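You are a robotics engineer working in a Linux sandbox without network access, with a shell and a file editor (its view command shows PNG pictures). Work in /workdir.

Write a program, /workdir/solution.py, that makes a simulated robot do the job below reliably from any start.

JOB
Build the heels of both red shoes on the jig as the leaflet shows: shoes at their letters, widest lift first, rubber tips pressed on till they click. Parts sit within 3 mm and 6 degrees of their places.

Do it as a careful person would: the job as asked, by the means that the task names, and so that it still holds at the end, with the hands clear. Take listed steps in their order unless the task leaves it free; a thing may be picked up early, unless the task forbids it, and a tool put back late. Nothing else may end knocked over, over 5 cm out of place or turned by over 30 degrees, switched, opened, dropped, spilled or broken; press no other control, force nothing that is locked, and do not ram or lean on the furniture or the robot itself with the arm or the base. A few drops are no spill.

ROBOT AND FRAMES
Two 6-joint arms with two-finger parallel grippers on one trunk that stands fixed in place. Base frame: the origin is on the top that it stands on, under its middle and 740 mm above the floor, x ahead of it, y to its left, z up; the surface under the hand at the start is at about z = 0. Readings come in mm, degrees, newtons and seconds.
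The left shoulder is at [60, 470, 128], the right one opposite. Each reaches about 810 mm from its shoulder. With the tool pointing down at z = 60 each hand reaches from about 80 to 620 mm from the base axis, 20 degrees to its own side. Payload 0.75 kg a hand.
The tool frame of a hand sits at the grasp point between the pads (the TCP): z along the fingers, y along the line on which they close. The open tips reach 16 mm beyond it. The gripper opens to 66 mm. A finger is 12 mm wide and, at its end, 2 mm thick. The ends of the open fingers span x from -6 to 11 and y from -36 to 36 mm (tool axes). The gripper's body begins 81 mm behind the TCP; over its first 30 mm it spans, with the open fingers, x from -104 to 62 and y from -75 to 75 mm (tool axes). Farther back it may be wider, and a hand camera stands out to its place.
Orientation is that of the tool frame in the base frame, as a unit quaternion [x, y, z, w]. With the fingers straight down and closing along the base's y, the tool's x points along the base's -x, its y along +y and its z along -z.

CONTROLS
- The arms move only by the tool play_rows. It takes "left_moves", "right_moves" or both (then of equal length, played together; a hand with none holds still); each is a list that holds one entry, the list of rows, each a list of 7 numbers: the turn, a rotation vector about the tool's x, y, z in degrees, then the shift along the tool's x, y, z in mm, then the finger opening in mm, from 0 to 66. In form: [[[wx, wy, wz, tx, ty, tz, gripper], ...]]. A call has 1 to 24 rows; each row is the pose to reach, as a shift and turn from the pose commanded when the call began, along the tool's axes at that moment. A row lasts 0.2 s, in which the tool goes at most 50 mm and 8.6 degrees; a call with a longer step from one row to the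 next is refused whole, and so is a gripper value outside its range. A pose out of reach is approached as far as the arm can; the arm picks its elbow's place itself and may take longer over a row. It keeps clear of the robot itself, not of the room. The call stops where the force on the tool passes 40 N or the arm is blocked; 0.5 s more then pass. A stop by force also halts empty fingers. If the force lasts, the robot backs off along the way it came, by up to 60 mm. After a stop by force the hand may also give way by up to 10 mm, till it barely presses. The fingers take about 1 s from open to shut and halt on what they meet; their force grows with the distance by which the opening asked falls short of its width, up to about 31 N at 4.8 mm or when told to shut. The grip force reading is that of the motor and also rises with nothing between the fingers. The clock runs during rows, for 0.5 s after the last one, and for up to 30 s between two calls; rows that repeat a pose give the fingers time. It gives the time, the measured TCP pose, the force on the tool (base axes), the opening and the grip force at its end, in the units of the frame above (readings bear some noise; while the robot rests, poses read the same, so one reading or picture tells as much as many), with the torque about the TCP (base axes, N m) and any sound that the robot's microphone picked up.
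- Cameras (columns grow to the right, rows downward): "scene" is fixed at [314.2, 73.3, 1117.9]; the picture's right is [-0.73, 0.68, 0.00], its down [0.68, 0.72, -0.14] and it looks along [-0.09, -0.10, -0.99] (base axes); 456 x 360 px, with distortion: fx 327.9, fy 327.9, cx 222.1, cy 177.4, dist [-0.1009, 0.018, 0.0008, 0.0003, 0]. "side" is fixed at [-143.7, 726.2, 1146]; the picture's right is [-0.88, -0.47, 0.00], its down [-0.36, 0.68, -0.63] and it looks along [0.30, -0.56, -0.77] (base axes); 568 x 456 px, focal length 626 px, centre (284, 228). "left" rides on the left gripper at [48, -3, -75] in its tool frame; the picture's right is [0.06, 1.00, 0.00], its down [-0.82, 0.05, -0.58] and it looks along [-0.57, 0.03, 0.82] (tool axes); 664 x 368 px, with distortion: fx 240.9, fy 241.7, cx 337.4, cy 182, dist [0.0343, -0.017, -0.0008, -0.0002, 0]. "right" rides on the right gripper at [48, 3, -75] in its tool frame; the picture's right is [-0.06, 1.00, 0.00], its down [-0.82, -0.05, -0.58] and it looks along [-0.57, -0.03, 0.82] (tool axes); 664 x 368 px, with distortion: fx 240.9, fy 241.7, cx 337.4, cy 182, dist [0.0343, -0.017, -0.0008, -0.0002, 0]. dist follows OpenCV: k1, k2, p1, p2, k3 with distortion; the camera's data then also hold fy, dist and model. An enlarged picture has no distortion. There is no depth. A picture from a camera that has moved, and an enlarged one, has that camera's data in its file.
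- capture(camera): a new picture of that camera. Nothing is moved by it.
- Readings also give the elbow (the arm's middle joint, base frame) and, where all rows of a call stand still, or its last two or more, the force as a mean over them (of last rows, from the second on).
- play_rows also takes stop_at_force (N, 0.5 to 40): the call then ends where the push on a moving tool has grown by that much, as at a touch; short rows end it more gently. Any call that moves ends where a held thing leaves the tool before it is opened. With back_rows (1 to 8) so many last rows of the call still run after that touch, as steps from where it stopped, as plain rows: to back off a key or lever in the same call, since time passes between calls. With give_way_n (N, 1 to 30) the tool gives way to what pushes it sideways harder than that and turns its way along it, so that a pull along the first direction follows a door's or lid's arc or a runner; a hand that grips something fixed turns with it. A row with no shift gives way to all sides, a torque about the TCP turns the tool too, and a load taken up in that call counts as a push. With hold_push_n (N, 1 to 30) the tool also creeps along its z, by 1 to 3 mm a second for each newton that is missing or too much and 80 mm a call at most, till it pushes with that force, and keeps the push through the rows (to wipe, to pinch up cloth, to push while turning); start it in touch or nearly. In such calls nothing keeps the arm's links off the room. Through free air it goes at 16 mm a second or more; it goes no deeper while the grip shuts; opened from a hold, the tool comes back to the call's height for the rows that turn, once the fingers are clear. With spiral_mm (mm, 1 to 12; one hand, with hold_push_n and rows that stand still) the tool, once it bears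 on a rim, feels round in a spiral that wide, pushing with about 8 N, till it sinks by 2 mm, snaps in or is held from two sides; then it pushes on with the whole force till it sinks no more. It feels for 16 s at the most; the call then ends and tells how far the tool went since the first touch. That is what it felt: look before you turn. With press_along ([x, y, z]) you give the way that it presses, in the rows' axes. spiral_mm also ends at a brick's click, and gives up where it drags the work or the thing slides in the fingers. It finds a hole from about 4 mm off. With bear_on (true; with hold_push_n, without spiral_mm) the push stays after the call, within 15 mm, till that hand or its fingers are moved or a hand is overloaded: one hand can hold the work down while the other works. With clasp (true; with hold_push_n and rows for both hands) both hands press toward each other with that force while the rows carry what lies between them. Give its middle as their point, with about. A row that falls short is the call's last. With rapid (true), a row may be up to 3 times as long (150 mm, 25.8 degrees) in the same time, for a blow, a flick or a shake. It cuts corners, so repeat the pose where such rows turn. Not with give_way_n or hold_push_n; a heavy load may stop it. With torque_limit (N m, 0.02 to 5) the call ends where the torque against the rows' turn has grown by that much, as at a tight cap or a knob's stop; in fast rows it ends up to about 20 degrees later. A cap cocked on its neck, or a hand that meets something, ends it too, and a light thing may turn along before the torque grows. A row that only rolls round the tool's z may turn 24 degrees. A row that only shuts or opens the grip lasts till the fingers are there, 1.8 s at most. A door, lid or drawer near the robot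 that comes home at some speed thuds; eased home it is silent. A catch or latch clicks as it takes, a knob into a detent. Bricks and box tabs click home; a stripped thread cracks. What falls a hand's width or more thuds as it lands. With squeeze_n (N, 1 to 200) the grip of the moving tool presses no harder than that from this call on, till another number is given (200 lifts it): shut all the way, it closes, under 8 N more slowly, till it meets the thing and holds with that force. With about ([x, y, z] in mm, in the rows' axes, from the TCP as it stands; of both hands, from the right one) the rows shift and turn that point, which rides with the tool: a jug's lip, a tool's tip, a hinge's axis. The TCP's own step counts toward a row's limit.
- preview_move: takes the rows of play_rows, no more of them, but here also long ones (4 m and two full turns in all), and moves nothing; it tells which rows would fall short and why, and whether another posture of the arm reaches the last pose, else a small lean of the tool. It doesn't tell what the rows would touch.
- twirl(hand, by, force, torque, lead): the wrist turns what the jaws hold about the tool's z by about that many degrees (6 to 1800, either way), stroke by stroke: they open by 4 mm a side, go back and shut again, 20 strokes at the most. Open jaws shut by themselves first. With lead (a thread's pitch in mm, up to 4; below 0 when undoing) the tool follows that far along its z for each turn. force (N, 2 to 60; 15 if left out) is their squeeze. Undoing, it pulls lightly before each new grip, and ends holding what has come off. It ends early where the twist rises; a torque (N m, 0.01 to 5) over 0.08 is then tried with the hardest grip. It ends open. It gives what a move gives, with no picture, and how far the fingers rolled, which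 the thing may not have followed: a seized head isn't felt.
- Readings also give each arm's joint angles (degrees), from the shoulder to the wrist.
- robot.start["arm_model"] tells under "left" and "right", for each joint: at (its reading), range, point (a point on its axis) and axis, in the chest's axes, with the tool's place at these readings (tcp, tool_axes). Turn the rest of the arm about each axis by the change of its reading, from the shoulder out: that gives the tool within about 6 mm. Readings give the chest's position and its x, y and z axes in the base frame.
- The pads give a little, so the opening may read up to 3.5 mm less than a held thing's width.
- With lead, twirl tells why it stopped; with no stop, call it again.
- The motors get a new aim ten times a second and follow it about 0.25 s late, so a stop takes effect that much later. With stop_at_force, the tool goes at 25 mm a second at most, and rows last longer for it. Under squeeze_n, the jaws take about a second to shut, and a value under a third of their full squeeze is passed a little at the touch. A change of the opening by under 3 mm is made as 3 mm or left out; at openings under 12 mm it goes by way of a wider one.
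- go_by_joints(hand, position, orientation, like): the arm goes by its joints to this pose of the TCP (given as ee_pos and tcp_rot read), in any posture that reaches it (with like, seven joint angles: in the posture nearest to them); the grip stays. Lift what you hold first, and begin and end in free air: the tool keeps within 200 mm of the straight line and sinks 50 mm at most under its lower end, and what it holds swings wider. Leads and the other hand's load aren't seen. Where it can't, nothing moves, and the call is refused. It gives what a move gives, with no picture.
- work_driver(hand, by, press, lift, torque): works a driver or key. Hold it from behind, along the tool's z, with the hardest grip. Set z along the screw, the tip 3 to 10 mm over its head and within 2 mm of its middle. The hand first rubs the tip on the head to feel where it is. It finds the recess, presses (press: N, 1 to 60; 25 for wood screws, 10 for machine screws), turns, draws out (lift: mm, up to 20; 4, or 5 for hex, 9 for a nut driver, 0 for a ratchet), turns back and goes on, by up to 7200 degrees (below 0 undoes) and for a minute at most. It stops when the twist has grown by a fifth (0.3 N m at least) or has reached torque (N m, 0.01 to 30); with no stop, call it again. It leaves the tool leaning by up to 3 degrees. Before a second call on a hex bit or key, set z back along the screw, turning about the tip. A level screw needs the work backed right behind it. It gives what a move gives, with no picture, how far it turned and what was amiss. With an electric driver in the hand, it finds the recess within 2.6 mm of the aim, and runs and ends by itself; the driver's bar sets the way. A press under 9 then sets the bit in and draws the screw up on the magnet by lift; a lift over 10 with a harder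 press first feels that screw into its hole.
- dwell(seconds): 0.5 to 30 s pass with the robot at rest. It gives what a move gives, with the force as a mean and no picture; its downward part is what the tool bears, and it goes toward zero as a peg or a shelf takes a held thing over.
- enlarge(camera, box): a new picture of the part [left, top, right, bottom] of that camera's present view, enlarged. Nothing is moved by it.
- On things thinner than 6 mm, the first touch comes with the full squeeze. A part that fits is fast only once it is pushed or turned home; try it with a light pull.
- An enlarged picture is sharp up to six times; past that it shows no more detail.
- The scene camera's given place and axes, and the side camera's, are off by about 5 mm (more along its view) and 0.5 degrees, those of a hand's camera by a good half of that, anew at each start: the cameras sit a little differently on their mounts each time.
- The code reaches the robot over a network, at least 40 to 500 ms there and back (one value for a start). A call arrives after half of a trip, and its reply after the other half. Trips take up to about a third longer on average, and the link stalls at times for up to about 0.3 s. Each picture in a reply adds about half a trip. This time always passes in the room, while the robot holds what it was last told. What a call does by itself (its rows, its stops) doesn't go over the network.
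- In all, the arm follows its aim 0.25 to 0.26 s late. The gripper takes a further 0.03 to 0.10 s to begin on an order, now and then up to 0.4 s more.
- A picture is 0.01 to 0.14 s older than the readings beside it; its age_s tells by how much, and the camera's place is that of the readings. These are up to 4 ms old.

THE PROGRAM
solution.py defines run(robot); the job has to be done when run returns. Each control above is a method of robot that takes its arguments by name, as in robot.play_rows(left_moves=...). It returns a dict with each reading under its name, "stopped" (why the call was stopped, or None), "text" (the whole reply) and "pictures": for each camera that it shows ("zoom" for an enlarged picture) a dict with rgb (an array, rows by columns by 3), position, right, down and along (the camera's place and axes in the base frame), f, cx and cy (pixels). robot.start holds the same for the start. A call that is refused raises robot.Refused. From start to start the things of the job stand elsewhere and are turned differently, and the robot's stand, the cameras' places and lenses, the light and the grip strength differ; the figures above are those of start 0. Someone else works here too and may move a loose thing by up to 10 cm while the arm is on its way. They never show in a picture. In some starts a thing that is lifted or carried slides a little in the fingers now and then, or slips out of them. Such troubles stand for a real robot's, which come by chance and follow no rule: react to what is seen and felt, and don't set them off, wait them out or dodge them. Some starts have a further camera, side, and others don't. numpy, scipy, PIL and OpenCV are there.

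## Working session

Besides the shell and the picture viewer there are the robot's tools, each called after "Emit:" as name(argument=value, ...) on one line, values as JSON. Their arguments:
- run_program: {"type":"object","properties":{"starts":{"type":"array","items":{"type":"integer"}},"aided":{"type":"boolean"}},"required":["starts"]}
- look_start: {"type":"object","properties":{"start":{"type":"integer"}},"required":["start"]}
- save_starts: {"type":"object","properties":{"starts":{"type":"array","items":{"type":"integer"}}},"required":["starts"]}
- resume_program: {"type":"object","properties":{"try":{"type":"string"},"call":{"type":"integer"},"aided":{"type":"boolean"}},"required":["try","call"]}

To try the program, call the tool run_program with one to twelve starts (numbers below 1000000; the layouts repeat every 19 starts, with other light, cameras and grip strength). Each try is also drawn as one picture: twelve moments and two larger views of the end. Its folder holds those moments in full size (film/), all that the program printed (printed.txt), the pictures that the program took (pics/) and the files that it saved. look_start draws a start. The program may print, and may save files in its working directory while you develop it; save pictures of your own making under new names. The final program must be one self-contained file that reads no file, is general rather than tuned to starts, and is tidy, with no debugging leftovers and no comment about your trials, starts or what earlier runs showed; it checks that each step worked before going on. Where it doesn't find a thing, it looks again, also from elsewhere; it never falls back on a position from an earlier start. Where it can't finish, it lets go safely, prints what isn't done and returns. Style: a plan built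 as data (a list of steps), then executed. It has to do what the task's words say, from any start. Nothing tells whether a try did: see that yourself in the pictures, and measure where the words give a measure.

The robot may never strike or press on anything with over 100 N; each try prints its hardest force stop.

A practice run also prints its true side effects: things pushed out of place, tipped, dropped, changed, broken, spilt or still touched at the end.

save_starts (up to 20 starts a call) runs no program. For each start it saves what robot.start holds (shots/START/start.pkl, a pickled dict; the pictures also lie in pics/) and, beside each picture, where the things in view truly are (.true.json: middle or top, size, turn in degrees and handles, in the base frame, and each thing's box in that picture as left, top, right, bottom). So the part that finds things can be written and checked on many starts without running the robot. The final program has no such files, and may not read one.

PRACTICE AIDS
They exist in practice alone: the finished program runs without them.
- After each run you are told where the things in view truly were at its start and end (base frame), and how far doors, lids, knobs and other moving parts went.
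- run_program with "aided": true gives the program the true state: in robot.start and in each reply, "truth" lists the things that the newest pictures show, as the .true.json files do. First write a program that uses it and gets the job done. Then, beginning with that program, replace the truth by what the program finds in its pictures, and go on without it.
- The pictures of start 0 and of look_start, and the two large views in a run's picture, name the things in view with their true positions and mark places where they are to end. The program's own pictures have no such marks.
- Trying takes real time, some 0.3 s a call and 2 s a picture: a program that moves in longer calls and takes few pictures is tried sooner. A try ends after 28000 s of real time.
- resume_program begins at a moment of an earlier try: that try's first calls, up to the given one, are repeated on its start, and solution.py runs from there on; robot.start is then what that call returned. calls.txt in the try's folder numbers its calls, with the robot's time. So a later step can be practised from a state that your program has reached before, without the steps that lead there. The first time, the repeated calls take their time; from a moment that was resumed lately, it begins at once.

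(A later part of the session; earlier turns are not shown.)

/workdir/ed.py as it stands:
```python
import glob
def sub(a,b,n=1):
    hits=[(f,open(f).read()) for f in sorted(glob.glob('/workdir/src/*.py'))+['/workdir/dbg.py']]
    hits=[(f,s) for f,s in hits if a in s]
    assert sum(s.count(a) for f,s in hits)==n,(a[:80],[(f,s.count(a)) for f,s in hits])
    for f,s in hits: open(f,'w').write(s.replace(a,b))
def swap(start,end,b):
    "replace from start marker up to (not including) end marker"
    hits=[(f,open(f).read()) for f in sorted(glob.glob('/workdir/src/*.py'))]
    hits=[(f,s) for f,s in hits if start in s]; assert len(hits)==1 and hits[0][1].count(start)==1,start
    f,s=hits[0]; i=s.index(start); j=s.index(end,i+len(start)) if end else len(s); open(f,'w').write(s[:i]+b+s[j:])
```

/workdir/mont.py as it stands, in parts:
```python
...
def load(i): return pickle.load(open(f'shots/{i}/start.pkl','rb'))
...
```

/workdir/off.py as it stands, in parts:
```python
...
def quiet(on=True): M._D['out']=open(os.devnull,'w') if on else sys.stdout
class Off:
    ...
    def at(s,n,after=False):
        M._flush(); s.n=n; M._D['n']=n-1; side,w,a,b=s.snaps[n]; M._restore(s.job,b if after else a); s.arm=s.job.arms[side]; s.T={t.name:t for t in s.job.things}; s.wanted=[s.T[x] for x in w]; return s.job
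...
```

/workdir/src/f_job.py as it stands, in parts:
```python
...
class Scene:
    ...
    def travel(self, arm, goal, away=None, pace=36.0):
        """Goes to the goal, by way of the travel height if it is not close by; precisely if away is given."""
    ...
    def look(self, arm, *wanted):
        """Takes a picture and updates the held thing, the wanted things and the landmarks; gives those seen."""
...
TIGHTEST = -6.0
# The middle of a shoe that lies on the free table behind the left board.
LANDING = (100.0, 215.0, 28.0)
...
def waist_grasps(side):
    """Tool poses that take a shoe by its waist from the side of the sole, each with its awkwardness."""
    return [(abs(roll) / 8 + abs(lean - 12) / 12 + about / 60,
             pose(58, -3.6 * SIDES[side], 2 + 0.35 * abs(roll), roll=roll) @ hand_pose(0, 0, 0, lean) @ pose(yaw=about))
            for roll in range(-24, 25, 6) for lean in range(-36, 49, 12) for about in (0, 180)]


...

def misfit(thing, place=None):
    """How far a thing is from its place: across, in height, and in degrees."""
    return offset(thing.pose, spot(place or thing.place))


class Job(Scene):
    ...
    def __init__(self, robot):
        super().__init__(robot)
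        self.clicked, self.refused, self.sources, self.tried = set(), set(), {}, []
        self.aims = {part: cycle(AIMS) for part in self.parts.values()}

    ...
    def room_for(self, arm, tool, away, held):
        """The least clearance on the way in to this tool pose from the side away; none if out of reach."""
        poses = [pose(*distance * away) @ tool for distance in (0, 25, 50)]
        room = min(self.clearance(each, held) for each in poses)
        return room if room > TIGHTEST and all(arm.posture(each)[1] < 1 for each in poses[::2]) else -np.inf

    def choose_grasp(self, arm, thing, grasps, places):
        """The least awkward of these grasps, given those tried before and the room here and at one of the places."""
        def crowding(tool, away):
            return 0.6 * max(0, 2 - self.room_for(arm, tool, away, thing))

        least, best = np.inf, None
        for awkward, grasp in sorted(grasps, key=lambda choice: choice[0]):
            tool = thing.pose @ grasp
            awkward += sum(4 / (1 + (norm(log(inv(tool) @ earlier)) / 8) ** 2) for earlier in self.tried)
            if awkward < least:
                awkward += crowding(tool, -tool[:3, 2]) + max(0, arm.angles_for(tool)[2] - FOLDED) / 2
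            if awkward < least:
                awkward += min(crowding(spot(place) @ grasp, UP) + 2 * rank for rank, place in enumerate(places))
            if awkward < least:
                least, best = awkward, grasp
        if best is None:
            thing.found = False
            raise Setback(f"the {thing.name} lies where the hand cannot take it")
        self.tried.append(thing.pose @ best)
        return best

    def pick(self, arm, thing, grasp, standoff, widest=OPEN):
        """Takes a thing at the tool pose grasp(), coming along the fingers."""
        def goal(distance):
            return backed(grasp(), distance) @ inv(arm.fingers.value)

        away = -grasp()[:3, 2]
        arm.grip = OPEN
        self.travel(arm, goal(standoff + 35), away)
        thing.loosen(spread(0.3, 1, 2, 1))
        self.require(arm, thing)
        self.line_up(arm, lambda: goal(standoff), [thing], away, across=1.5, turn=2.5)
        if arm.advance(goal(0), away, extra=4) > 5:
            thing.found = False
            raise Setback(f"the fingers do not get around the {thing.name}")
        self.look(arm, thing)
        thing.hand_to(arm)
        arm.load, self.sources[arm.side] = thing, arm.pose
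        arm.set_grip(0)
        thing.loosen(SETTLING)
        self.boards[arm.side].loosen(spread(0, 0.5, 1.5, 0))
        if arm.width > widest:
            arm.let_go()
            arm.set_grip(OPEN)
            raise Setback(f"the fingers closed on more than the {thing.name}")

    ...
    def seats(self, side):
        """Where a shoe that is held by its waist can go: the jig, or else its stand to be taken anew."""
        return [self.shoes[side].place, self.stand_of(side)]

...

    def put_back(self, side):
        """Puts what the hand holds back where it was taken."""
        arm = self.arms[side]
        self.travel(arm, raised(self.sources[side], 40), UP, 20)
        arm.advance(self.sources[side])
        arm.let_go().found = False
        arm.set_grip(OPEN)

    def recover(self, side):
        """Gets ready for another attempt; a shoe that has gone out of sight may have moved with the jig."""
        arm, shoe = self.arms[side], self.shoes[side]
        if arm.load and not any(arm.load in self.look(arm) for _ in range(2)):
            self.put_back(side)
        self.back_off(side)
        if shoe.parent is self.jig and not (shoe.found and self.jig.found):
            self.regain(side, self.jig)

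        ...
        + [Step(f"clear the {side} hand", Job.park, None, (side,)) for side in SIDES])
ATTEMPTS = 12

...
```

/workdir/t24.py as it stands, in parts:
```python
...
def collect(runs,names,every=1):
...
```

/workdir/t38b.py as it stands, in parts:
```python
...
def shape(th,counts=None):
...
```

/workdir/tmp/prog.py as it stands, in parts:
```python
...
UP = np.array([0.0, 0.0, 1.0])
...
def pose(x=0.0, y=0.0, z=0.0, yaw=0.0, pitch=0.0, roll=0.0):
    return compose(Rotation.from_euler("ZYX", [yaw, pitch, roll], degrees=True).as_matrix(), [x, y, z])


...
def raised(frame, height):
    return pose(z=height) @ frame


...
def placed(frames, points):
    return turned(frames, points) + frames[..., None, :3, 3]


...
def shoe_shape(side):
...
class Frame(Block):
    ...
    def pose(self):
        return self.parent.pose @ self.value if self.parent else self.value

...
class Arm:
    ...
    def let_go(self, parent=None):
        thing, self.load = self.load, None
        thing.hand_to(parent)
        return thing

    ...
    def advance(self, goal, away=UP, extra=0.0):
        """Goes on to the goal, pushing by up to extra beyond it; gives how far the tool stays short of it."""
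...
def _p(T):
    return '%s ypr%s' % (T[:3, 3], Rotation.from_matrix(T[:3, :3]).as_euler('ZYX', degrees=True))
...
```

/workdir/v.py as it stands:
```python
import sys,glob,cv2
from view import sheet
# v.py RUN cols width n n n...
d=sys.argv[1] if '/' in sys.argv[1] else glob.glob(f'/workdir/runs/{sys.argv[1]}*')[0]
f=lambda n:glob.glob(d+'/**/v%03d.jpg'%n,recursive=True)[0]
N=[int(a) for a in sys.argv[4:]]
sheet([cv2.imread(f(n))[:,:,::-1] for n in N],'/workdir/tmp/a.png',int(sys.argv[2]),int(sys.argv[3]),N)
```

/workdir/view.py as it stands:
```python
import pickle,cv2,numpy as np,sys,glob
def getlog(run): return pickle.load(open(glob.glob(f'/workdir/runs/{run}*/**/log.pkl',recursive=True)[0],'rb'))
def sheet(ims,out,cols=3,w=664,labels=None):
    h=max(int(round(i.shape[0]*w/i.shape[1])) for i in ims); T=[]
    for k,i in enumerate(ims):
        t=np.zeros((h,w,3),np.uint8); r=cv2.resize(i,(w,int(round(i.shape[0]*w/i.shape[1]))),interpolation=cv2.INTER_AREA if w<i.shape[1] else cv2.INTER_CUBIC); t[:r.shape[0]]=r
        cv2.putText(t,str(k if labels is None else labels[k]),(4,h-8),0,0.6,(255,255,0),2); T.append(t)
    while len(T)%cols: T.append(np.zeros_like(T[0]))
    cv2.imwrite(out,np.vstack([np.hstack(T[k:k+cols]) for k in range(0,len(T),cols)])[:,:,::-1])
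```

```bash
cd /workdir && cat src/c_belief.py; awk '/^PIC 22 /,/^PIC 29 /' runs/040_start378/trace.txt | cut -c1-220 | grep -v '^    - ' | head -60
```

```text
# ---------------------------------------------------------------- what is known, and how well

def spread(tip, yaw, across, height):
    """Standard deviations of a pose's six errors."""
    return np.array([tip, tip, yaw, across, across, height], float)


class Belief:
    """One Gaussian over the errors of all poses and joint offsets, six numbers for each."""

    def __init__(self):
        self.blocks, self.cov = [], np.zeros((0, 0))

    def add(self, block, deviations):
        block.belief, block.at = self, slice(len(self.cov), len(self.cov) + 6)
        self.blocks.append(block)
        self.cov = np.pad(self.cov, (0, 6))
        block.loosen(deviations)
        return block

    def absorb(self, relation, measured, information, pull):
        """Takes in a fitted pose; relation() gives that pose as believed, with its Jacobian."""
        before = [block.value for block in self.blocks]
        change = np.zeros(len(self.cov))
        for _ in range(6):
            believed, jacobian = relation()
            miss = log(believed @ inv(measured)) - jacobian @ change
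            if np.any(change) and norm(miss + jacobian @ change - expected) < 0.02:
                break
            cross = self.cov @ jacobian.T
            gain = cross @ inv(np.eye(6) + information @ jacobian @ cross)
            change = gain @ (pull - information @ miss)
            expected = miss + jacobian @ change
            for block, value in zip(self.blocks, before):
                block.value = block.moved(value, change[block.at])
        self.cov -= gain @ information @ cross.T
        self.cov = (self.cov + self.cov.T) / 2


class Block:
    """Six numbers of the belief; pivot is the pose in whose axes they change by chance."""

    pivot = np.eye(4)

    def loosen(self, deviations, keep=1.0):
        """Makes them less certain, keeping so much of their old error."""
        root, cov = adjoint(self.pivot) * deviations, self.belief.cov
        cov[self.at] *= keep
        cov[:, self.at] *= keep
        cov[self.at, self.at] += root @ root.T


class Offsets(Block):
    """By how much an arm's joints stand off their readings."""

    def __init__(self):
        self.value = np.zeros(6)

    @staticmethod
    def moved(value, change):
        return value + change


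class Frame(Block):
    """An uncertain pose, given in its parent's frame, or in the room's if it has none."""

    def __init__(self, value, parent=None):
        self.value, self.parent = value, parent

    @staticmethod
    def moved(value, change):
        return value @ exp(change)

    def state(self):
        """The pose in the room, and the Jacobian of its twist over the belief's errors."""
        base, jacobian = self.parent.state() if self.parent else (np.eye(4), np.zeros((6, len(self.belief.cov))))
        own = base @ self.value
        jacobian[:, self.at] += adjoint(own)
        return own, jacobian

    @property
    def pose(self):
        return self.parent.pose @ self.value if self.parent else self.value

    def seen_from(self, other):
        (own, jacobian), (base, base_jacobian) = self.state(), other.state()
        return inv(base) @ own, adjoint(inv(base)) @ (jacobian - base_jacobian)

    def hand_to(self, parent):
        """Lets the frame ride on another parent from now on."""
        own, jacobian = self.seen_from(parent) if parent else self.state()
        mix = np.eye(len(self.belief.cov))
        mix[self.at] = adjoint(inv(own)) @ jacobian
        self.belief.cov = mix @ self.belief.cov @ mix.T
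        self.value, self.parent = own, parent


class Thing(Frame):
    """Something that can be seen; its place is where it belongs, as another thing and a pose on that."""

    def __init__(self, name, shape, parent=None, landmark=False, nudge=None):
        super().__init__(np.eye(4), parent)
        self.name, self.shape, self.landmark, self.nudge, self.found = name, shape, landmark, nudge, False
        self.middle, self.place = np.eye(4), None

    @property
    def pivot(self):
        """A thing turns about the tool if it is held, else about its middle."""
        return inv(self.value) if isinstance(self.parent, Arm) else self.middle

    def suppose(self, value, deviations, parent=None):
        """Forgets where the thing was and starts from a guess."""
        self.value, self.parent = value, parent
        self.loosen(deviations, keep=0)


PIC 22 right call 60 tool [  99.9 -201.2   70.5] ypr[ 90.   -6.7 -22.2] cpu 67
    + right shoe n33 sup0.97 sur3 col0.44 in hand [-71.2 -48.4  -9.3] ypr[31.2  0.1 88.7] sd [0.9 0.3 0.2 0.5 0.7 0.9]
  play right 10 t184 [  98.5 -195.7   42.4] ypr[ 90.2  -7.3 -20.1] trail [1.7 2.5 2. ] F [-0.5 -0.7  2.1] w 53.5 
  play right 3 t185 [  99.1 -195.8   40.9] ypr[ 90.3  -7.3 -20.1] trail [2.4 2.4 3.5] F [-2.1 -2.  10.4] w 53.5 
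  play right 3 t187 [  99.1 -195.8   40.9] ypr[ 90.3  -7.3 -20.1] trail [2.4 2.4 3.5] F [-2.2 -2.3  9.4] w 53.5 
 == advance 1.1 miss [2.1 1.5 1.1]
  play right 1 t188 [  98.7 -194.8   40. ] ypr[ 90.7  -7.6 -20. ] trail [2.1 3.4 2.6] F [-2.   1.   2.5] w 65.5 
  play right 4 t190 [  80.2 -209.3  100.1] ypr[ 90.2  -6.7 -20.6] trail [ 5.9 -4.4 -5.6] F [ 1.2  0.4 -3.6] w 65.5 
SETBACK the right shoe has yet to be taken by its waist call 65
  play right 3 t191 [  71.3 -216.5  127.6] ypr[ 89.9  -6.  -21.1] trail [ 4.1 -2.1 -5.4] F [-0.2 -0.5 -3.2] w 65.5 
  play right 1 t192 [  71.3 -216.5  128. ] ypr[ 89.9  -6.  -21.1] trail [ 4.1 -2.1 -5.1] F [ 1.1 -0.2 -2.8] w 65.5 
STEP set the right shoe on the jig call 67
  play right 23 t198 [ 109.4 -227.8  226.2] ypr[-7.1 -0.1 -0.4] trail [ 0.9 -1.5 -4.9] F [-0.2 -0.7 -2.4] w 65.5 
PIC 23 right call 69 tool [ 109.4 -227.7  226.4] ypr[-7.2 -0.1 -0.3] cpu 68
    + right shoe n150 sup0.86 sur13 col1.33 in room [ 152.5 -270.2   33.6] ypr[118.2   7.9  70.6] sd [0.2 0.2 0.5 1.3 1.2 1.1]
 == hunt True
  play right 8 t209 [ 101.1 -251.6  201.6] ypr[27.7 -0.2  0.2] trail [2.5 0.4 0.3] F [1.2 3.4 1.1] w 65.5 
PIC 24 right call 71 tool [ 100.8 -251.6  201.6] ypr[27.8 -0.2  0.2] cpu 76
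    + right shoe n109 sup0.79 sur8 col1.13 in room [ 153.5 -270.    31.1] ypr[119.3   5.6  69.2] sd [0.3 0.3 0.5 2.  1.6 2. ]
 == grasp [58.   3.6 10.4] ypr[  4.9 -10.9 -24.5]
  play right 42 t230 [ 177.1 -195.3   86.2] ypr[111.9  -4.5  43.5] trail [ 3.9 -0.4  2.7] F [1.  1.3 1.8] w 65.5 
PIC 25 right call 74 tool [ 176.7 -196.    86.6] ypr[111.9  -4.4  43.5] cpu 87
    + right shoe n107 sup0.99 sur28 col0.22 in room [ 152.4 -270.6   34.4] ypr[120.    2.9  68.5] sd [0.3 0.3 0.3 1.6 1.5 1.4]
  play right 10 t235 [ 151.6 -207.6   60.9] ypr[111.4  -5.   44.7] trail [4.3 1.8 1.8] F [-0.2 -0.7  2.2] w 65.5 
PIC 26 right call 76 tool [ 151.1 -208.7   61.4] ypr[111.4  -5.1  44.6] cpu 88
    + right shoe n110 sup0.98 sur2 col0.14 in room [ 152.1 -270.5   34.6] ypr[120.    2.8  68.5] sd [0.3 0.3 0.3 1.6 1.4 1.4]
  play right 10 t239 [ 130.6 -215.4   41.1] ypr[111.7  -5.7  44.7] trail [5.9 2.3 3.5] F [1.9 2.  4.8] w 65.9 
  play right 3 t241 [ 128.3 -216.5   40.2] ypr[111.5  -5.8  44.9] trail [5.6 1.9 4.4] F [4.5 1.6 7.8] w 65.9 
 == advance 0.1 miss [-0.9 -0.9  1.2]
PIC 27 right call 79 tool [ 128.  -217.4   40.8] ypr[111.4  -5.8  45. ] cpu 89
  play right 1 t244 [ 126.6 -217.6   42.6] ypr[111.5  -5.9  45.5] trail [4.  0.7 6.3] F [ 5.3  0.6 15.3] w 58.2 
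  play right 12 t247 [ 126.8 -215.4  114.7] ypr[111.7  -6.3  44.6] trail [ 1.1 -1.3 -7.6] F [ 0.6 -0.3 -6.8] w 56.5 
PIC 28 right call 82 tool [ 126.5 -216.5  115.5] ypr[111.7  -6.4  44.6] cpu 89
    + right shoe n39 sup0.90 sur5 col0.09 WIDE15 in hand [-46.    0.5  25.8] ypr[-5.9 40.  12.6] sd [0.3 0.5 0.2 0.6 0.5 0.6]
  play right 57 t266 [ 210.5 -183.7  177. ] ypr[ 17.4 -36.6 -21.4] trail [-1.6  0.9 -0. ] F [ 0.6  0.  -0.2] w 56.1 
PIC 29 right call 86 tool [ 210.4 -183.7  176.8] ypr[ 17.3 -36.6 -21.4] cpu 93
```

```bash
cd /workdir && python v.py 040_start378 2 760 23 24 25 26
```

```text
(no output)
```

View /workdir/tmp/a.png

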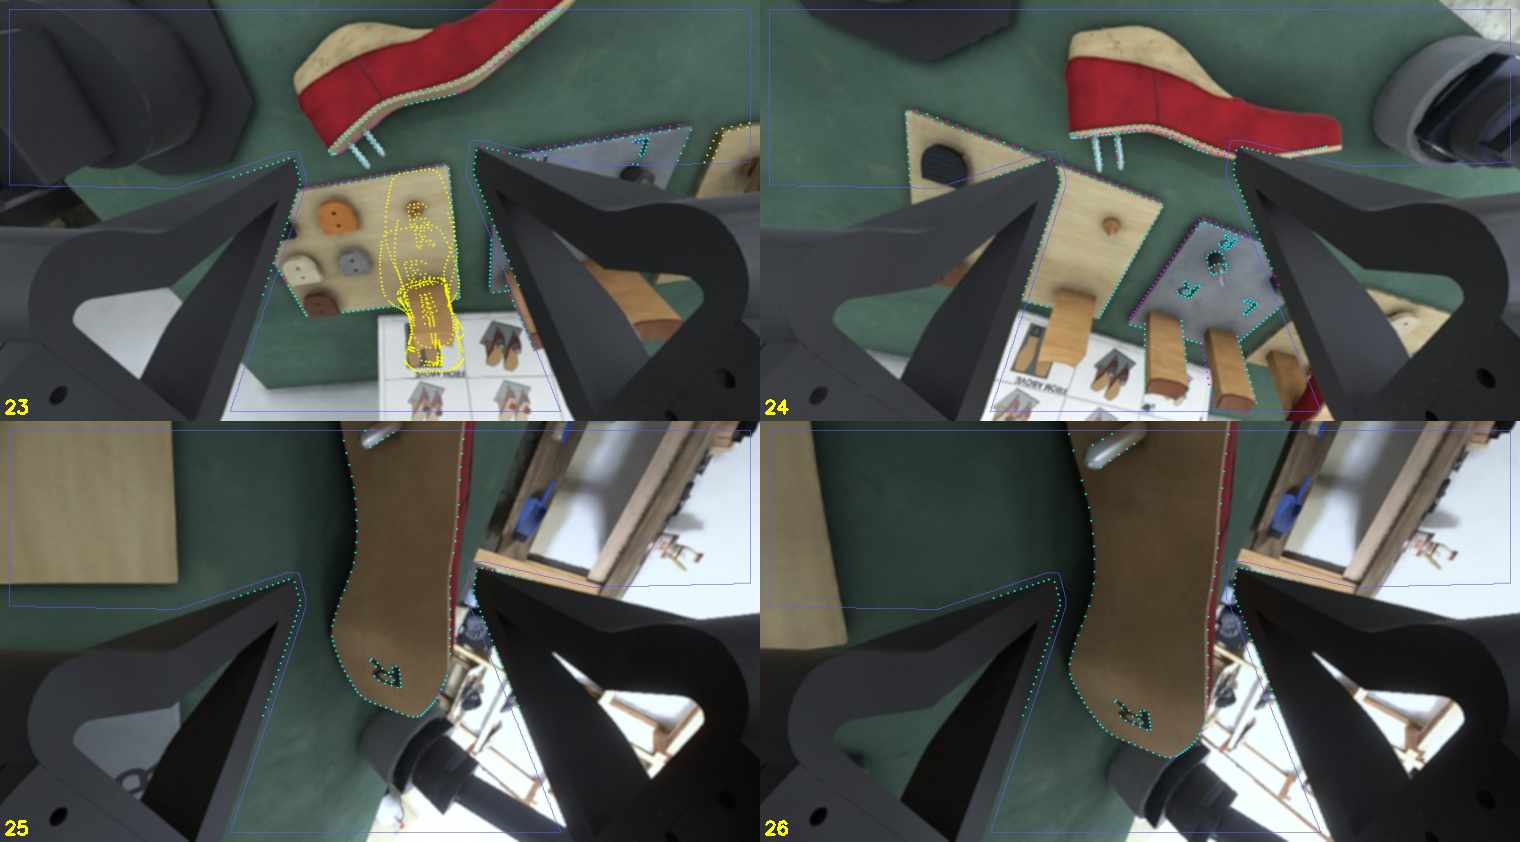

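```bash
cd /workdir && cat src/b_shapes.py
```

```text
# ---------------------------------------------------------------- what the things look like

# Colours as log(red / green), log(green / blue) and brightness.
COLOURS = {"steel": (0.01, 0.0, 95), "wood": (0.10, 0.23, 210), "tan": (0.19, 0.30, 190),
           "red": (1.35, -0.05, 130), "brown": (0.38, 0.25, 110), "cream": (0.06, 0.14, 215),
           "orange": (0.50, 0.62, 175), "grey": (0.04, 0.01, 150), "black": (-0.05, -0.02, 42)}

# The parts from the bottom up: colour, how far the top face reaches to the back and to the side of
# the middle between its two holes, and by how much the bottom face is larger.
PARTS = {"brown lift": ("brown", 28.8, 26.5, 1.03), "cream lift": ("cream", 27.2, 24.75, 1.03),
         "orange lift": ("orange", 25.55, 22.95, 1.035), "grey lift": ("grey", 23.95, 21.15, 1.035),
         "rubber tip": ("black", 23.1, 20.27, 0.99)}
TIP = "rubber tip"
HALF_HEEL = np.array([[-1, -0.912, -0.807, -0.605, -0.308, 0.088, 0.88], [0.311, 0.54, 0.68, 0.828, 0.938, 1, 0.972]])
# Where the ribs of a tip's tread lie, and their half lengths.
RIBS = {-14: 11, -7: 15, 0: 16, 7: 16, 14: 16}
# The height of a lift, of a tip, and of a tip with its ribs.
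LAYER, TIP_BODY, TREAD = 7.0, 7.4, 8.4
PIN_X, PIN_HEIGHT = 10.0, 32.5

# The left sole, from the heel seat between the pins: x, its two borders in y, and its height.
SOLE = np.array([
    [-29.8, 8.75, -8.75, 0], [-27.6, 14.5, -14.5, 0], [-24.0, 19.4, -19.5, 0], [-18.8, 22.9, -23.0, 0],
    [-11.8, 25.4, -25.5, 0], [-3.8, 27.3, -27.5, 0], [4.2, 27.8, -28.0, 0], [14.2, 27.5, -27.7, 0],
    [24.2, 26.8, -27.7, 0], [34.2, 25.6, -28.2, 0.5], [44.2, 24.6, -29.3, 2.7], [54.2, 23.7, -30.4, 6.6],
    [64.2, 23.0, -30.7, 12.0], [74.2, 24.4, -31.7, 17.1], [84.2, 28.0, -34.2, 22.7], [94.2, 32.0, -36.5, 27.8],
    [104.2, 35.7, -38.0, 31.5], [114.2, 39.3, -39.7, 33.7], [124.2, 41.3, -40.0, 34.2], [134.2, 41.5, -38.7, 34.2],
    [146.2, 41.1, -36.7, 34.2], [158.2, 39.9, -34.2, 34.2], [170.2, 37.6, -30.4, 34.2], [182.2, 34.6, -26.1, 34.2],
    [190.2, 32.2, -22.9, 34.2], [196.8, 24.4, -15.2, 34.2]])
SOLE_THICKNESS = 3.5
# Along the shoe: the far side of the last, and where the red upper ends.
CREST = ([-30, -20, -8, 40, 70, 85, 100, 115, 150, 185, 197], [-20, -70, -80, -78, -61, -45, -27, -14, -3, 5, 15])
TOPLINE = ([-30, 0, 40, 60, 95, 115, 197], [-55, -58, -47, -37, -12, -8, 15])
SHOE_MIDDLE = pose(70, 0, -15)
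SEAT_ON_JIG, SEAT_ON_BOARD = (-84.0, 52.0, 112.0), (-83.0, -87.4, 96.0)
# Where the blocks that carry the parts stand on the left board.
BLOCKS = np.array([(x, y, 0) for x in (-85, 0, 85) for y in (12, 94)])

# Borders of the letters as (up, right) in letter heights, with the paint on their left.
LETTERS = {
    "left": [[(0, 0), (0, 0.76), (0.15, 0.76), (0.15, 0.2), (1, 0.2), (1, 0), (0, 0)]],
    "right": [[(0.73, 0.85), (0.88, 0.79), (1, 0.59), (1, 0), (0, 0), (0, 0.2), (0.385, 0.2), (0.385, 0.455),
               (0, 0.69), (0, 0.925), (0.38, 0.635)],
              [(0.535, 0.53), (0.535, 0.2), (0.83, 0.2), (0.83, 0.53)]],
}


def outline(x, left, right, z):
    """A closed outline, counter-clockwise from above, from the two borders of a face."""
    x, left, right, z = np.broadcast_arrays(x, left, right, z)
    return np.r_[np.c_[x, right, z], np.c_[x, left, z][::-1]].astype(float)


def circle(x, y, z, radius, corners=12):
    angles = (np.arange(corners) + 0.5) * 2 * np.pi / corners
    return np.c_[x + radius * np.cos(angles), y + radius * np.sin(angles), np.full(corners, z)]


class Shape:
    """Samples of a thing's edges and colours, and the convex solids with which it hides others.

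    An edge shows where just one of the two faces that meet in it is turned to the camera. A top
    rim or a mark's border also shows where the wall or the mark looks broad enough. A plain shape
    is of one colour, which lies on the left of its edges.
    """

    def __init__(self, spacing, plain=False):
        self.spacing, self.plain = spacing, plain
        self.samples, self.solids, self.patches = [], [], []

    def edge(self, start, end, face, other_face, painted=False, breadth=0.0, spacing=None):
        length = norm(end - start)
        count = max(1, round(length / (spacing or self.spacing)))
        for part in (np.arange(count) + 0.5) / count:
            self.samples.append(np.r_[start + (end - start) * part, unit(end - start), face, other_face,
                                      painted, breadth, length / count])

    def prism(self, top, bottom, rims=True, corners=False, solid=True):
        ahead = np.roll(top, -1, axis=0) - top
        walls = unit(np.cross(ahead, top - bottom))
        for i in range(len(top)):
            j = (i + 1) % len(top)
            if rims:
                lid = unit(np.cross([ahead[i, 0], 0, ahead[i, 2]], [0, ahead[i, 0], 0]) + 1e-6 * UP)
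                self.edge(top[i], top[j], lid, walls[i], breadth=norm(top[i] - bottom[i]))
                self.edge(bottom[i], bottom[j], -lid, walls[i])
            if corners:
                self.edge(top[i], bottom[i], walls[i - 1], walls[i])
        if solid:
            self.solid(np.r_[top, bottom])

    def paint(self, border, spacing, breadth=99.0):
        """The border of a dark mark on a level face; the mark lies on its left."""
        for start, end in zip(border, border[1:]):
            self.edge(start, end, UP, UP, painted=True, breadth=breadth, spacing=spacing)

    def letter(self, side, x, y, z, height):
        for border in LETTERS[side]:
            self.paint(np.array([(x + up * height, y - right * height, z) for up, right in border]), height / 5)

    def solid(self, points):
        self.solids.append(np.unique(ConvexHull(points).equations.round(3), axis=0))

    def patch(self, colour, points, facing=UP, weight=1.0):
        """Points that have this colour, or with a negative weight points that lack it."""
        self.patches.append((colour, points, np.broadcast_to(facing, points.shape), weight / len(points)))

    def finished(self):
        table = np.array(self.samples)
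        self.points, self.along, self.face, self.other_face = np.split(table[:, :12], 4, axis=1)
        self.painted, self.breadth, self.length = table[:, 12] > 0, table[:, 13], table[:, 14]
        return self


def plate_shape(half_x, half_y, top, bevel, colour):
    shape = Shape(spacing=9)
    shape.prism(outline([-half_x, half_x], half_y, -half_y, top),
                outline([bevel - half_x, half_x - bevel], half_y - bevel, bevel - half_y, 0))
    ring = circle(0, 0, 0, 1, 24)
    ring *= [half_x, half_y, 0] / abs(ring).max(axis=1, keepdims=True)
    shape.patch(colour, np.r_[ring * 0.9, ring[::3] * 0.5] + top * UP)
    shape.patch(colour, ring * 1.12, weight=-0.6)
    return shape


def jig_shape():
    top = 9.5
    shape = plate_shape(120, 99.8, top, 1.1, "steel")
    for sign in SIDES.values():
        x, y = SEAT_ON_JIG[0] + PIN_X, sign * SEAT_ON_JIG[1]
        shape.prism(circle(x, y, 31.5, 11), circle(x, y, top, 11), corners=True)
        shape.prism(circle(x, y, 51, 4), circle(x, y, 32, 4), rims=False, corners=True)
        middle, half = sign * np.array([54.5, 54]), np.array([28.1, 23.5])
        rest = outline([68.7, 101.8], middle + half, middle - half, 116)
        shape.prism(rest, rest - 107 * UP, rims=False, corners=True)
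    shape.letter("left", -15.5, 63.8, top, 32.4)
    shape.letter("left", -114.35, 59.9, top, 21)
    shape.letter("right", -15.15, -38.85, top, 31.7)
    shape.letter("right", -114.1, -43.5, top, 20.5)
    return shape.finished()


def board_shape(side):
    shape = plate_shape(125.2, 135.3, 7.8, 0.4, "wood")
    middle = SIDES[side] * SEAT_ON_BOARD[1]
    post = outline([66, 105], middle + 29, middle - 29, 102)
    shape.solid(np.r_[post, post - 94 * UP])
    peg = circle(SEAT_ON_BOARD[0] + PIN_X, middle, 34, 5)
    shape.solid(np.r_[peg, peg - 26 * UP])
    block = outline([-15.5, 14.5], 13, -13, 15.5)
    for place in BLOCKS * [1, SIDES[side], 1]:
        shape.solid(np.r_[block, block - 8 * UP] + place)
    return shape.finished()


def shoe_shape(side):
    shape = Shape(spacing=5)
    x, left, right, z = SOLE.T
    if side == "right":
        left, right = -right, -left
    sole = outline(x, left, right, z)
    shape.prism(sole, sole - SOLE_THICKNESS * UP, solid=False)
    for pin in (-PIN_X, PIN_X):
        shape.prism(circle(pin, 0, PIN_HEIGHT - 3, 2.55), circle(pin, 0, 3, 2.55), rims=False, corners=True)
    shape.letter(side, 133.65, {"left": 11.25, "right": 8.5}[side], 34.2, 25.5)
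    crest, topline = (np.c_[sole[:, :2] * [1, width], np.interp(sole[:, 0], *line)]
                      for width, line in ((0.3, CREST), (0.8, TOPLINE)))
    for start, end in ((-30, 35), (34, 65), (64, 115), (114, 198)):
        piece = (sole[:, 0] > start) & (sole[:, 0] < end)
        shape.solid(np.r_[sole[piece], topline[piece], crest[piece]])
    shape.patch("tan", outline(x, left - 8, right + 8, z)[3::2])
    sideways = unit(sole * [0, 1, 0])
    for depth in (0.3, 0.8):
        shape.patch("red", (sole + depth * (topline - sole))[1::2], facing=sideways[1::2], weight=1.2)
    last = (topline + crest)[abs(sole[:, 0] - 38) < 52] / 2
    shape.patch("tan", last, facing=unit(last * [0, 1, 0]) - 1.5 * UP, weight=0.6)
    around = np.r_[sole[::3] + 12 * UP, crest[::3] * [1.08, 1, 1] - 8 * UP]
    shape.patch("red", around, facing=unit(around * [0, 1, 0]), weight=-1.6)
    return shape.finished()


def part_shape(name):
    shape = Shape(spacing=4, plain=True)
    colour, length, width, flare = PARTS[name]
    x, y = HALF_HEEL * [[length], [width]]
    top = outline(x, y, -y, TIP_BODY if name == TIP else LAYER)
    shape.prism(top, top * [flare, flare, 0])
    if name == TIP:
        for middle, half in RIBS.items():
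            rib = outline([middle - 1.2, middle + 1.2], half, -half, TREAD)
            shape.paint(rib[[0, 3, 2, 1, 0]], 10, breadth=2.4)
    else:
        for hole in (-PIN_X, PIN_X):
            rim = circle(hole, 0, LAYER, 2.88, 10)
            for start, end in zip(rim, np.roll(rim, 1, axis=0)):
                shape.edge(start, end, UP, -UP)
    shape.patch(colour, top * [0.75, 0.75, 1])
    shape.patch(colour, top * [1.35, 1.35, 0.5], weight=-0.5)
    if colour == "brown":
        shape.patch("tan", top * [0.75, 0.75, 1], weight=-1)
    return shape.finished()


def finger_lines(sign, opening):
    """The line along a finger that borders it in its camera's picture: outer side, tip, inner side."""
    line = np.array([[12.25, 11.56, -5], [8.2, 0.98, 17], [8.2, 0, 16.7], [-1.9, -0.1, 16.7], [-17.06, 4.1, -25]])
    return (line + [0, opening / 2, 0]) * [1, sign, 1]


def hand_points():
    """Points that fill the open gripper, from blocks given as (x, y, z) of two corners of each end."""
    blocks = [((-3, 33, 16), (9, 36, 16), (-34, 35, -50), (30, 64, -50)),
              ((-34, 35, -50), (30, 64, -50), (-30, 40, -73), (30, 64, -73)),
              ((-30, 0, -73), (30, 78, -73), (-30, 0, -98), (30, 78, -98)),
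              ((40, 0, -72), (62, 15, -72), (40, 0, -90), (62, 15, -90)),
              ((-112, 0, -95), (-40, 25, -95), (-112, 0, -135), (-40, 25, -135)),
              ((-40, 0, -110), (40, 40, -110), (-45, 0, -240), (45, 45, -240))]
    points = []
    for near, far, back_near, back_far in np.array(blocks, float):
        pitch = 8 - near[2] / 20
        for part in np.linspace(0, 1, int((near[2] - back_near[2]) / pitch) + 2):
            low, high = near + part * (back_near - near), far + part * (back_far - far)
            points += [(x, y, low[2]) for x in np.linspace(low[0], high[0], int((high[0] - low[0]) / pitch) + 2)
                       for y in np.linspace(low[1], high[1], int((high[1] - low[1]) / pitch) + 2)]
    return np.r_[points, np.multiply(points, [1, -1, 1])]


def finger_shape(opening):
    shape = Shape(spacing=2.5)
    for sign in (1, -1):
        line = finger_lines(sign, opening)
        for i in (0, 2, 3):
            shape.edge(line[i], line[i + 1], -UP, UP)
        for i, outward in ((0, [1.1, 0, 0.4]), (3, [0, -1.2 * sign, 0])):
            border = np.linspace(line[i], line[i + 1], 8)
            shape.patch("black", border - outward, -UP, 0.25)
            shape.patch("black", border + outward, -UP, -0.5)
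    return shape.finished()
```

```bash
cd /workdir && cat src/a_geometry.py | sed -n 1,136p
```

```text
"""Builds the heels of both red shoes on the heeling jig.

Each hand works on the shoe and the parts of its own side. The hand cameras fit outline models of
the things to every picture, and one Kalman filter turns these fits into the poses of the things and
the errors of the arms. The job itself is the list PLAN at the end of the file.

Lengths are in mm, angles in degrees. A pose is a 4 x 4 matrix; a twist is a turn and a shift.
"""
from collections import namedtuple
from functools import cached_property
from itertools import cycle

import cv2
import numpy as np
from numpy.linalg import inv, norm
from scipy.optimize import lsq_linear
from scipy.spatial import ConvexHull
from scipy.spatial.transform import Rotation

DEG = np.pi / 180
UP = np.array([0.0, 0.0, 1.0])
SIDES = {"right": -1, "left": 1}
OTHER = {"right": "left", "left": "right"}


class Setback(Exception):
    """A step did not work out."""


# ---------------------------------------------------------------- geometry

def compose(rotation, shift):
    result = np.eye(4)
    result[:3, :3], result[:3, 3] = rotation, shift
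    return result


def pose(x=0.0, y=0.0, z=0.0, yaw=0.0, pitch=0.0, roll=0.0):
    return compose(Rotation.from_euler("ZYX", [yaw, pitch, roll], degrees=True).as_matrix(), [x, y, z])


def hand_pose(x, y, z, lean=0.0, yaw=0.0):
    """The tool pointing down, its fingers leaning ahead by lean."""
    return pose(x, y, z, yaw, 180 - lean)


def raised(frame, height):
    return pose(z=height) @ frame


def backed(frame, distance):
    return frame @ pose(z=-distance)


def heading(frame):
    return np.arctan2(frame[1, 0], frame[0, 0]) / DEG


def levelled(frame):
    return pose(*frame[:3, 3], yaw=heading(frame))


def tilt(frame):
    return np.arccos(np.clip(frame[2, 2], -1, 1)) / DEG


def turn_of(frame):
    return Rotation.from_matrix(frame[:3, :3]).as_rotvec(degrees=True)


def turned(frames, vectors):
    return vectors @ np.swapaxes(frames[..., :3, :3], -1, -2)


def placed(frames, points):
    return turned(frames, points) + frames[..., None, :3, 3]


def unit(vectors):
    return vectors / (norm(vectors, axis=-1, keepdims=True) + 1e-12)


def skew(vectors):
    return np.cross(np.eye(3), vectors[..., None, :])


def screw_terms(turns):
    """The rotation for these turns, and the matrix that takes a twist's shift to the pose's."""
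    cross = skew(turns * DEG)
    square = cross @ cross
    angle = np.maximum(norm(turns, axis=-1) * DEG, 1e-4)[..., None, None]
    sine, versine = np.sin(angle) / angle, (1 - np.cos(angle)) / angle ** 2
    return (np.eye(3) + sine * cross + versine * square,
            np.eye(3) + versine * cross + (1 - sine) / angle ** 2 * square)


def exp(twists):
    rotation, sweep = screw_terms(twists[..., :3])
    result = np.zeros(twists.shape[:-1] + (4, 4))
    result[..., :3, :3], result[..., :3, 3:], result[..., 3, 3] = rotation, sweep @ twists[..., 3:, None], 1
    return result


def log(frame):
    turn = turn_of(frame)
    return np.r_[turn, np.linalg.solve(screw_terms(turn)[1], frame[:3, 3])]


def adjoint(frame):
    """Takes twists from the frame's axes to those of its parent."""
    result = np.zeros((6, 6))
    result[:3, :3] = result[3:, 3:] = frame[:3, :3]
    result[3:, :3] = DEG * skew(frame[:3, 3]) @ frame[:3, :3]
    return result


def offset(frame, goal, way=UP):
    """How far a pose is from its goal: across the given way, along it, and in degrees."""
    shift = frame[:3, 3] - goal[:3, 3]
    return norm(np.cross(shift, way)), shift @ way, norm(turn_of(inv(frame) @ goal))


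def stages(length):
    """Fractions of a way of this many steps, setting off and arriving gently."""
    steps = np.arange(int(np.ceil(length)) + 2)
    speeds = np.minimum(np.minimum(steps, steps[::-1]) * 0.35 + 0.35, 1)
    return np.cumsum(speeds) / speeds.sum()


def between(start, end, pace):
    """Poses on the straight way from start to end, at most pace apart."""
    turn, shift = turn_of(inv(start) @ end), end[:3, 3] - start[:3, 3]
    return [compose(start[:3, :3] @ Rotation.from_rotvec(turn * part, degrees=True).as_matrix(),
                    start[:3, 3] + shift * part) for part in stages(max(norm(shift) / pace, norm(turn) / 6))]
```

```bash
cd /workdir && cp -r src tmp/src_040 && cat > e1.py <<'EOF'
from ed import *
sub('''        self.samples, self.solids, self.patches = [], [], []
''','''        self.samples, self.solids, self.corners, self.patches = [], [], [], []
''')
sub('''        self.solids.append(np.unique(ConvexHull(points).equations.round(3), axis=0))
''','''        self.solids.append(np.unique(ConvexHull(points).equations.round(3), axis=0))
        self.corners.extend(points)
''')
EOF
python e1.py; cat > t94.py <<'EOF'
import off,numpy as np,re,glob
M=off.M
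S={s:M.shoe_shape(s) for s in M.SIDES}
for z,p,r in [(38,1.9,68.2),(39.3,2.8,68.5),(39.6,2.6,68.4),(31.1,5.4,69),(28.3,.5,67.3),(32,3.7,68.4),(32.2,2.6,68.1),(32.4,-1.1,-77.8)]:
    P=M.placed(M.pose(0,0,z,0,p,r),np.array(S['right'].corners)); i=np.argmin(P[:,2])
    print(z,p,r,'lowest %.1f'%P[i,2],S['right'].corners[i],'sole %.1f'%M.placed(M.pose(0,0,z,0,p,r),S['right'].points)[:,2].min())
EOF
python t94.py
```

```text
38 1.9 68.2 lowest -3.9 [  4.2 -22.2 -56.8] sole 6.4
39.3 2.8 68.5 lowest -2.4 [  4.2 -22.2 -56.8] sole 5.3
39.6 2.6 68.4 lowest -2.2 [  4.2 -22.2 -56.8] sole 6.1
31.1 5.4 69 lowest -13.3 [134.2 -33.2  -2.6] sole -9.9
28.3 0.5 67.3 lowest -14.2 [  4.2 -22.2 -56.8] sole 0.8
32 3.7 68.4 lowest -9.8 [  4.2 -22.2 -56.8] sole -4.2
32.2 2.6 68.1 lowest -9.8 [  4.2 -22.2 -56.8] sole -1.0
32.4 -1.1 -77.8 lowest -1.4 [  4.2  22.4 -56.8] sole 2.2
```

```bash
cd /workdir && cat > t95.py <<'EOF'
import glob,collections
C=collections.Counter(); ex=[]
for d in sorted(glob.glob('runs/03[3-8]*')+glob.glob('runs/040*')):
    try: L=open(d+'/trace.txt').read().split('\n')
    except: continue
    step=None; sb=[]
    for l in L+['STEP end call']:
        if l.startswith('STEP'):
            s=l[5:l.rindex(' call')]
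            if s!=step:
                if step: C[len(sb)]+=1
                if len(sb)>2: ex.append((d[5:],step,sb))
                step=s; sb=[]
        if l.startswith('SETBACK'): sb.append(l[8:l.rindex(' call')].replace('the ','')[-28:])
print(sorted(C.items()))
for e in ex: print(e[0],e[1],len(e[2]),e[2][:6])
EOF
python t95.py; grep -n "AIMS" src/f_job.py
```

```text
[(0, 1216), (1, 22), (2, 5), (4, 1), (7, 1), (10, 2), (12, 2)]
034_start205 put the grey lift on the left shoe 10 ['left grey lift did not go on', 'left grey lift did not go on', 'left grey lift did not go on', 'left grey lift did not go on', 'left grey lift did not go on', 'left grey lift did not go on']
034_start210 put the grey lift on the right shoe 10 ['rey lift is not where it was', 'rey lift is not where it was', 'rey lift is not where it was', 'ght shoe is not where it was', 'rey lift is not where it was', ' grey lift is not in fingers']
036_start310 put the cream lift on the left shoe 4 ['eft cream lift was not found', 'eft cream lift was not found', 'eft cream lift was not found', 'eft cream lift was not found']
036_start311 put the grey lift on the right shoe 7 ['ight grey lift did not go on', 'ight grey lift did not go on', 'ight grey lift did not go on', 'ight grey lift did not go on', 'ight grey lift did not go on', 'ight grey lift did not go on']
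037_start334 put the grey lift on the right shoe 12 ['ey lift does not sit on pins', 'rey lift is not where it was', 'rey lift is not where it was', 'es where hand cannot take it', 'es where hand cannot take it', 'es where hand cannot take it']
040_start378 set the right shoe on the jig 12 ['yet to be taken by its waist', 'ig was not where it had been', 'ig was not where it had been', 'ig was not where it had been', 'ig was not where it had been', 'ig was not where it had been']
273:AIMS = [(0, 0), (0, 0), (-1.5, 0), (0, -1.5), (1.5, 0), (0, 1.5)]
337:        self.aims = {part: cycle(AIMS) for part in self.parts.values()}
```

```bash
cd /workdir && cat > e2.py <<'EOF'
from ed import *
sub('''for roll in range(-24, 25, 6) for lean in range(-36, 49, 12)''','''for roll in range(-18, 19, 6) for lean in range(-36, 49, 12)''')
sub('''        least, best = np.inf, None
        for awkward, grasp in sorted(grasps, key=lambda choice: choice[0]):
            tool = thing.pose @ grasp
''','''        least, best, resting = np.inf, None, on_table(thing)
        for awkward, grasp in sorted(grasps, key=lambda choice: choice[0]):
            tool = resting @ grasp
''')
sub('''        self.tried.append(thing.pose @ best)
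''','''        self.tried.append(resting @ best)
''')
sub('''def misfit(thing, place=None):''','''def on_table(thing):
    """The pose of a thing, lifted if it is believed to reach well below the table."""
    lowest = placed(thing.pose, np.array(thing.shape.corners))[:, 2].min()
    return raised(thing.pose, max(0, -3 - lowest))


def misfit(thing, place=None):''')
sub('''        arm.load, self.sources[arm.side] = thing, arm.pose
''','''        arm.load, self.sources[arm.side], self.retries = thing, (thing.pose, arm.pose), RETRIES
''')
sub('''        self.clicked, self.refused, self.sources, self.tried = set(), set(), {}, []
''','''        self.clicked, self.refused, self.sources, self.tried, self.retries = set(), set(), {}, [], 0
''')
swap('''    def put_back(self, side):''','''        arm.let_go().found = False''','''    def put_back(self, side):
        """Puts what the hand holds back as it lay or, if that leaves the hand no room, as it was gripped."""
        arm, (lay, gripped) = self.arms[side], self.sources[side]
        goal = lay @ inv(arm.load.value)
        if self.room_for(arm, goal, UP, arm.load) < TIGHTEST:
            goal = gripped
        self.travel(arm, raised(goal, 40), UP, 20)
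        arm.advance(goal)
''')
sub('''        if arm.load and not any(arm.load in self.look(arm) for _ in range(2)):
''','''        self.retries -= 1
        if arm.load and (not any(arm.load in self.look(arm) for _ in range(2)) or self.retries < 0):
''')
sub('''# The middle of a shoe that lies on the free''','''# How often the hand tries again before it takes a fresh grip.
RETRIES = 3
# The middle of a shoe that lies on the free''')
sub("ATTEMPTS = 12","ATTEMPTS = 15")
EOF
python e2.py && sed -n '/def put_back/,/def give_up/p' src/f_job.py && cat mk.py && cat > t96.py <<'EOF'
import off,re,sys,numpy as np,gc
M=off.M; off.quiet()
for run in sys.argv[1:]:
    L=open(f'runs/{run}/trace.txt').read().split('\n'); n=None; ns=[]
    for l in L:
        m=re.match(r'PIC (\d+)',l)
        if m: n=int(m[1])
        if l.startswith(' == grasp [58.') and abs(float(l.rstrip(']').split()[-1]))>10: ns.append((n,l))
    O=off.Off(run)
    for n,l in ns[:1]:
        j=O.at(n,True); side=O.arm.side; arm=O.arm; shoe=j.shoes[side]; j.tried=[]
        for k in range(3):
            g=j.choose_grasp(arm,shoe,M.waist_grasps(side),j.seats(side))
            print(run,n,l[9:],'->',M._p(g@M.pose(pitch=180)))
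    del O; gc.collect()
EOF
timeout 500 python t96.py 040_start378 038_start344 036_start302 029_start112 040_start363 038_start359
```

```text
    def put_back(self, side):
        """Puts what the hand holds back as it lay or, if that leaves the hand no room, as it was gripped."""
        arm, (lay, gripped) = self.arms[side], self.sources[side]
        goal = lay @ inv(arm.load.value)
        if self.room_for(arm, goal, UP, arm.load) < TIGHTEST:
            goal = gripped
        self.travel(arm, raised(goal, 40), UP, 20)
        arm.advance(goal)
        arm.let_go().found = False
        arm.set_grip(OPEN)

    def recover(self, side):
        """Gets ready for another attempt; a shoe that has gone out of sight may have moved with the jig."""
        arm, shoe = self.arms[side], self.shoes[side]
        self.retries -= 1
        if arm.load and (not any(arm.load in self.look(arm) for _ in range(2)) or self.retries < 0):
            self.put_back(side)
        self.back_off(side)
        if shoe.parent is self.jig and not (shoe.found and self.jig.found):
            self.regain(side, self.jig)

    def give_up(self, side):
import glob,sys
s=''.join(open(f).read() for f in sorted(glob.glob('/workdir/src/*.py'))).rstrip('\n')+'\n'
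open('/workdir/main.py','w').write(s)
if len(sys.argv)>1 and sys.argv[1]=='final': open('/workdir/solution.py','w').write(s)
elif len(sys.argv)>1: open('/workdir/solution.py','w').write(s+'\n\n'+open('/workdir/dbg.py').read()+'\n'+' '.join(sys.argv[2:])+'\n')
040_start378 24  [58.   3.6 10.4] ypr[  4.9 -10.9 -24.5] -> [58.   3.6  8.3] ypr[  3.8 -11.4 -18.4]
040_start378 24  [58.   3.6 10.4] ypr[  4.9 -10.9 -24.5] -> [58.   3.6  6.2] ypr[  0.   0. -12.]
040_start378 24  [58.   3.6 10.4] ypr[  4.9 -10.9 -24.5] -> [58.   3.6  8.3] ypr[-176.2   11.4   18.4]
038_start344 22  [58.   3.6 10.4] ypr[  4.9 -10.9 -24.5] -> [58.   3.6  6.2] ypr[  5.3 -23.4 -13.1]
038_start344 22  [58.   3.6 10.4] ypr[  4.9 -10.9 -24.5] -> [58.   3.6  4.1] ypr[ 0. -0. -6.]
038_start344 22  [58.   3.6 10.4] ypr[  4.9 -10.9 -24.5] -> [58.   3.6  8.3] ypr[ 12.7 -34.  -21.9]
036_start302 28  [58.   3.6 10.4] ypr[  4.9 -10.9 -24.5] -> [58.   3.6  8.3] ypr[  3.8 -11.4 -18.4]
036_start302 28  [58.   3.6 10.4] ypr[  4.9 -10.9 -24.5] -> [58.   3.6  6.2] ypr[  0.   0. -12.]
036_start302 28  [58.   3.6 10.4] ypr[  4.9 -10.9 -24.5] -> [58.   3.6  8.3] ypr[-176.2   11.4   18.4]
029_start112 17  [58.   3.6 10.4] ypr[  4.9 -10.9 -24.5] -> [58.   3.6  8.3] ypr[  3.8 -11.4 -18.4]
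029_start112 17  [58.   3.6 10.4] ypr[  4.9 -10.9 -24.5] -> [58.   3.6  6.2] ypr[  0.   0. -12.]
029_start112 17  [58.   3.6 10.4] ypr[  4.9 -10.9 -24.5] -> [58.   3.6  6.2] ypr[ -2.5  11.7 -12.3]
040_start363 24  [58.   3.6  6.2] ypr[  2.5 -11.7 -12.3] -> [58.   3.6  6.2] ypr[  2.5 -11.7 -12.3]
040_start363 24  [58.   3.6  6.2] ypr[  2.5 -11.7 -12.3] -> [58.   3.6  8.3] ypr[ 12.7 -34.  -21.9]
040_start363 24  [58.   3.6  6.2] ypr[  2.5 -11.7 -12.3] -> [58.   3.6  6.2] ypr[  0.   0. -12.]
038_start359 23  [58.   3.6  8.3] ypr[  3.8 -11.4 -18.4] -> [58.   3.6  8.3] ypr[  3.8 -11.4 -18.4]
038_start359 23  [58.   3.6  8.3] ypr[  3.8 -11.4 -18.4] -> [58.   3.6  6.2] ypr[  0.   0. -12.]
038_start359 23  [58.   3.6  8.3] ypr[  3.8 -11.4 -18.4] -> [58.   3.6  6.2] ypr[ -2.5  11.7 -12.3]
```

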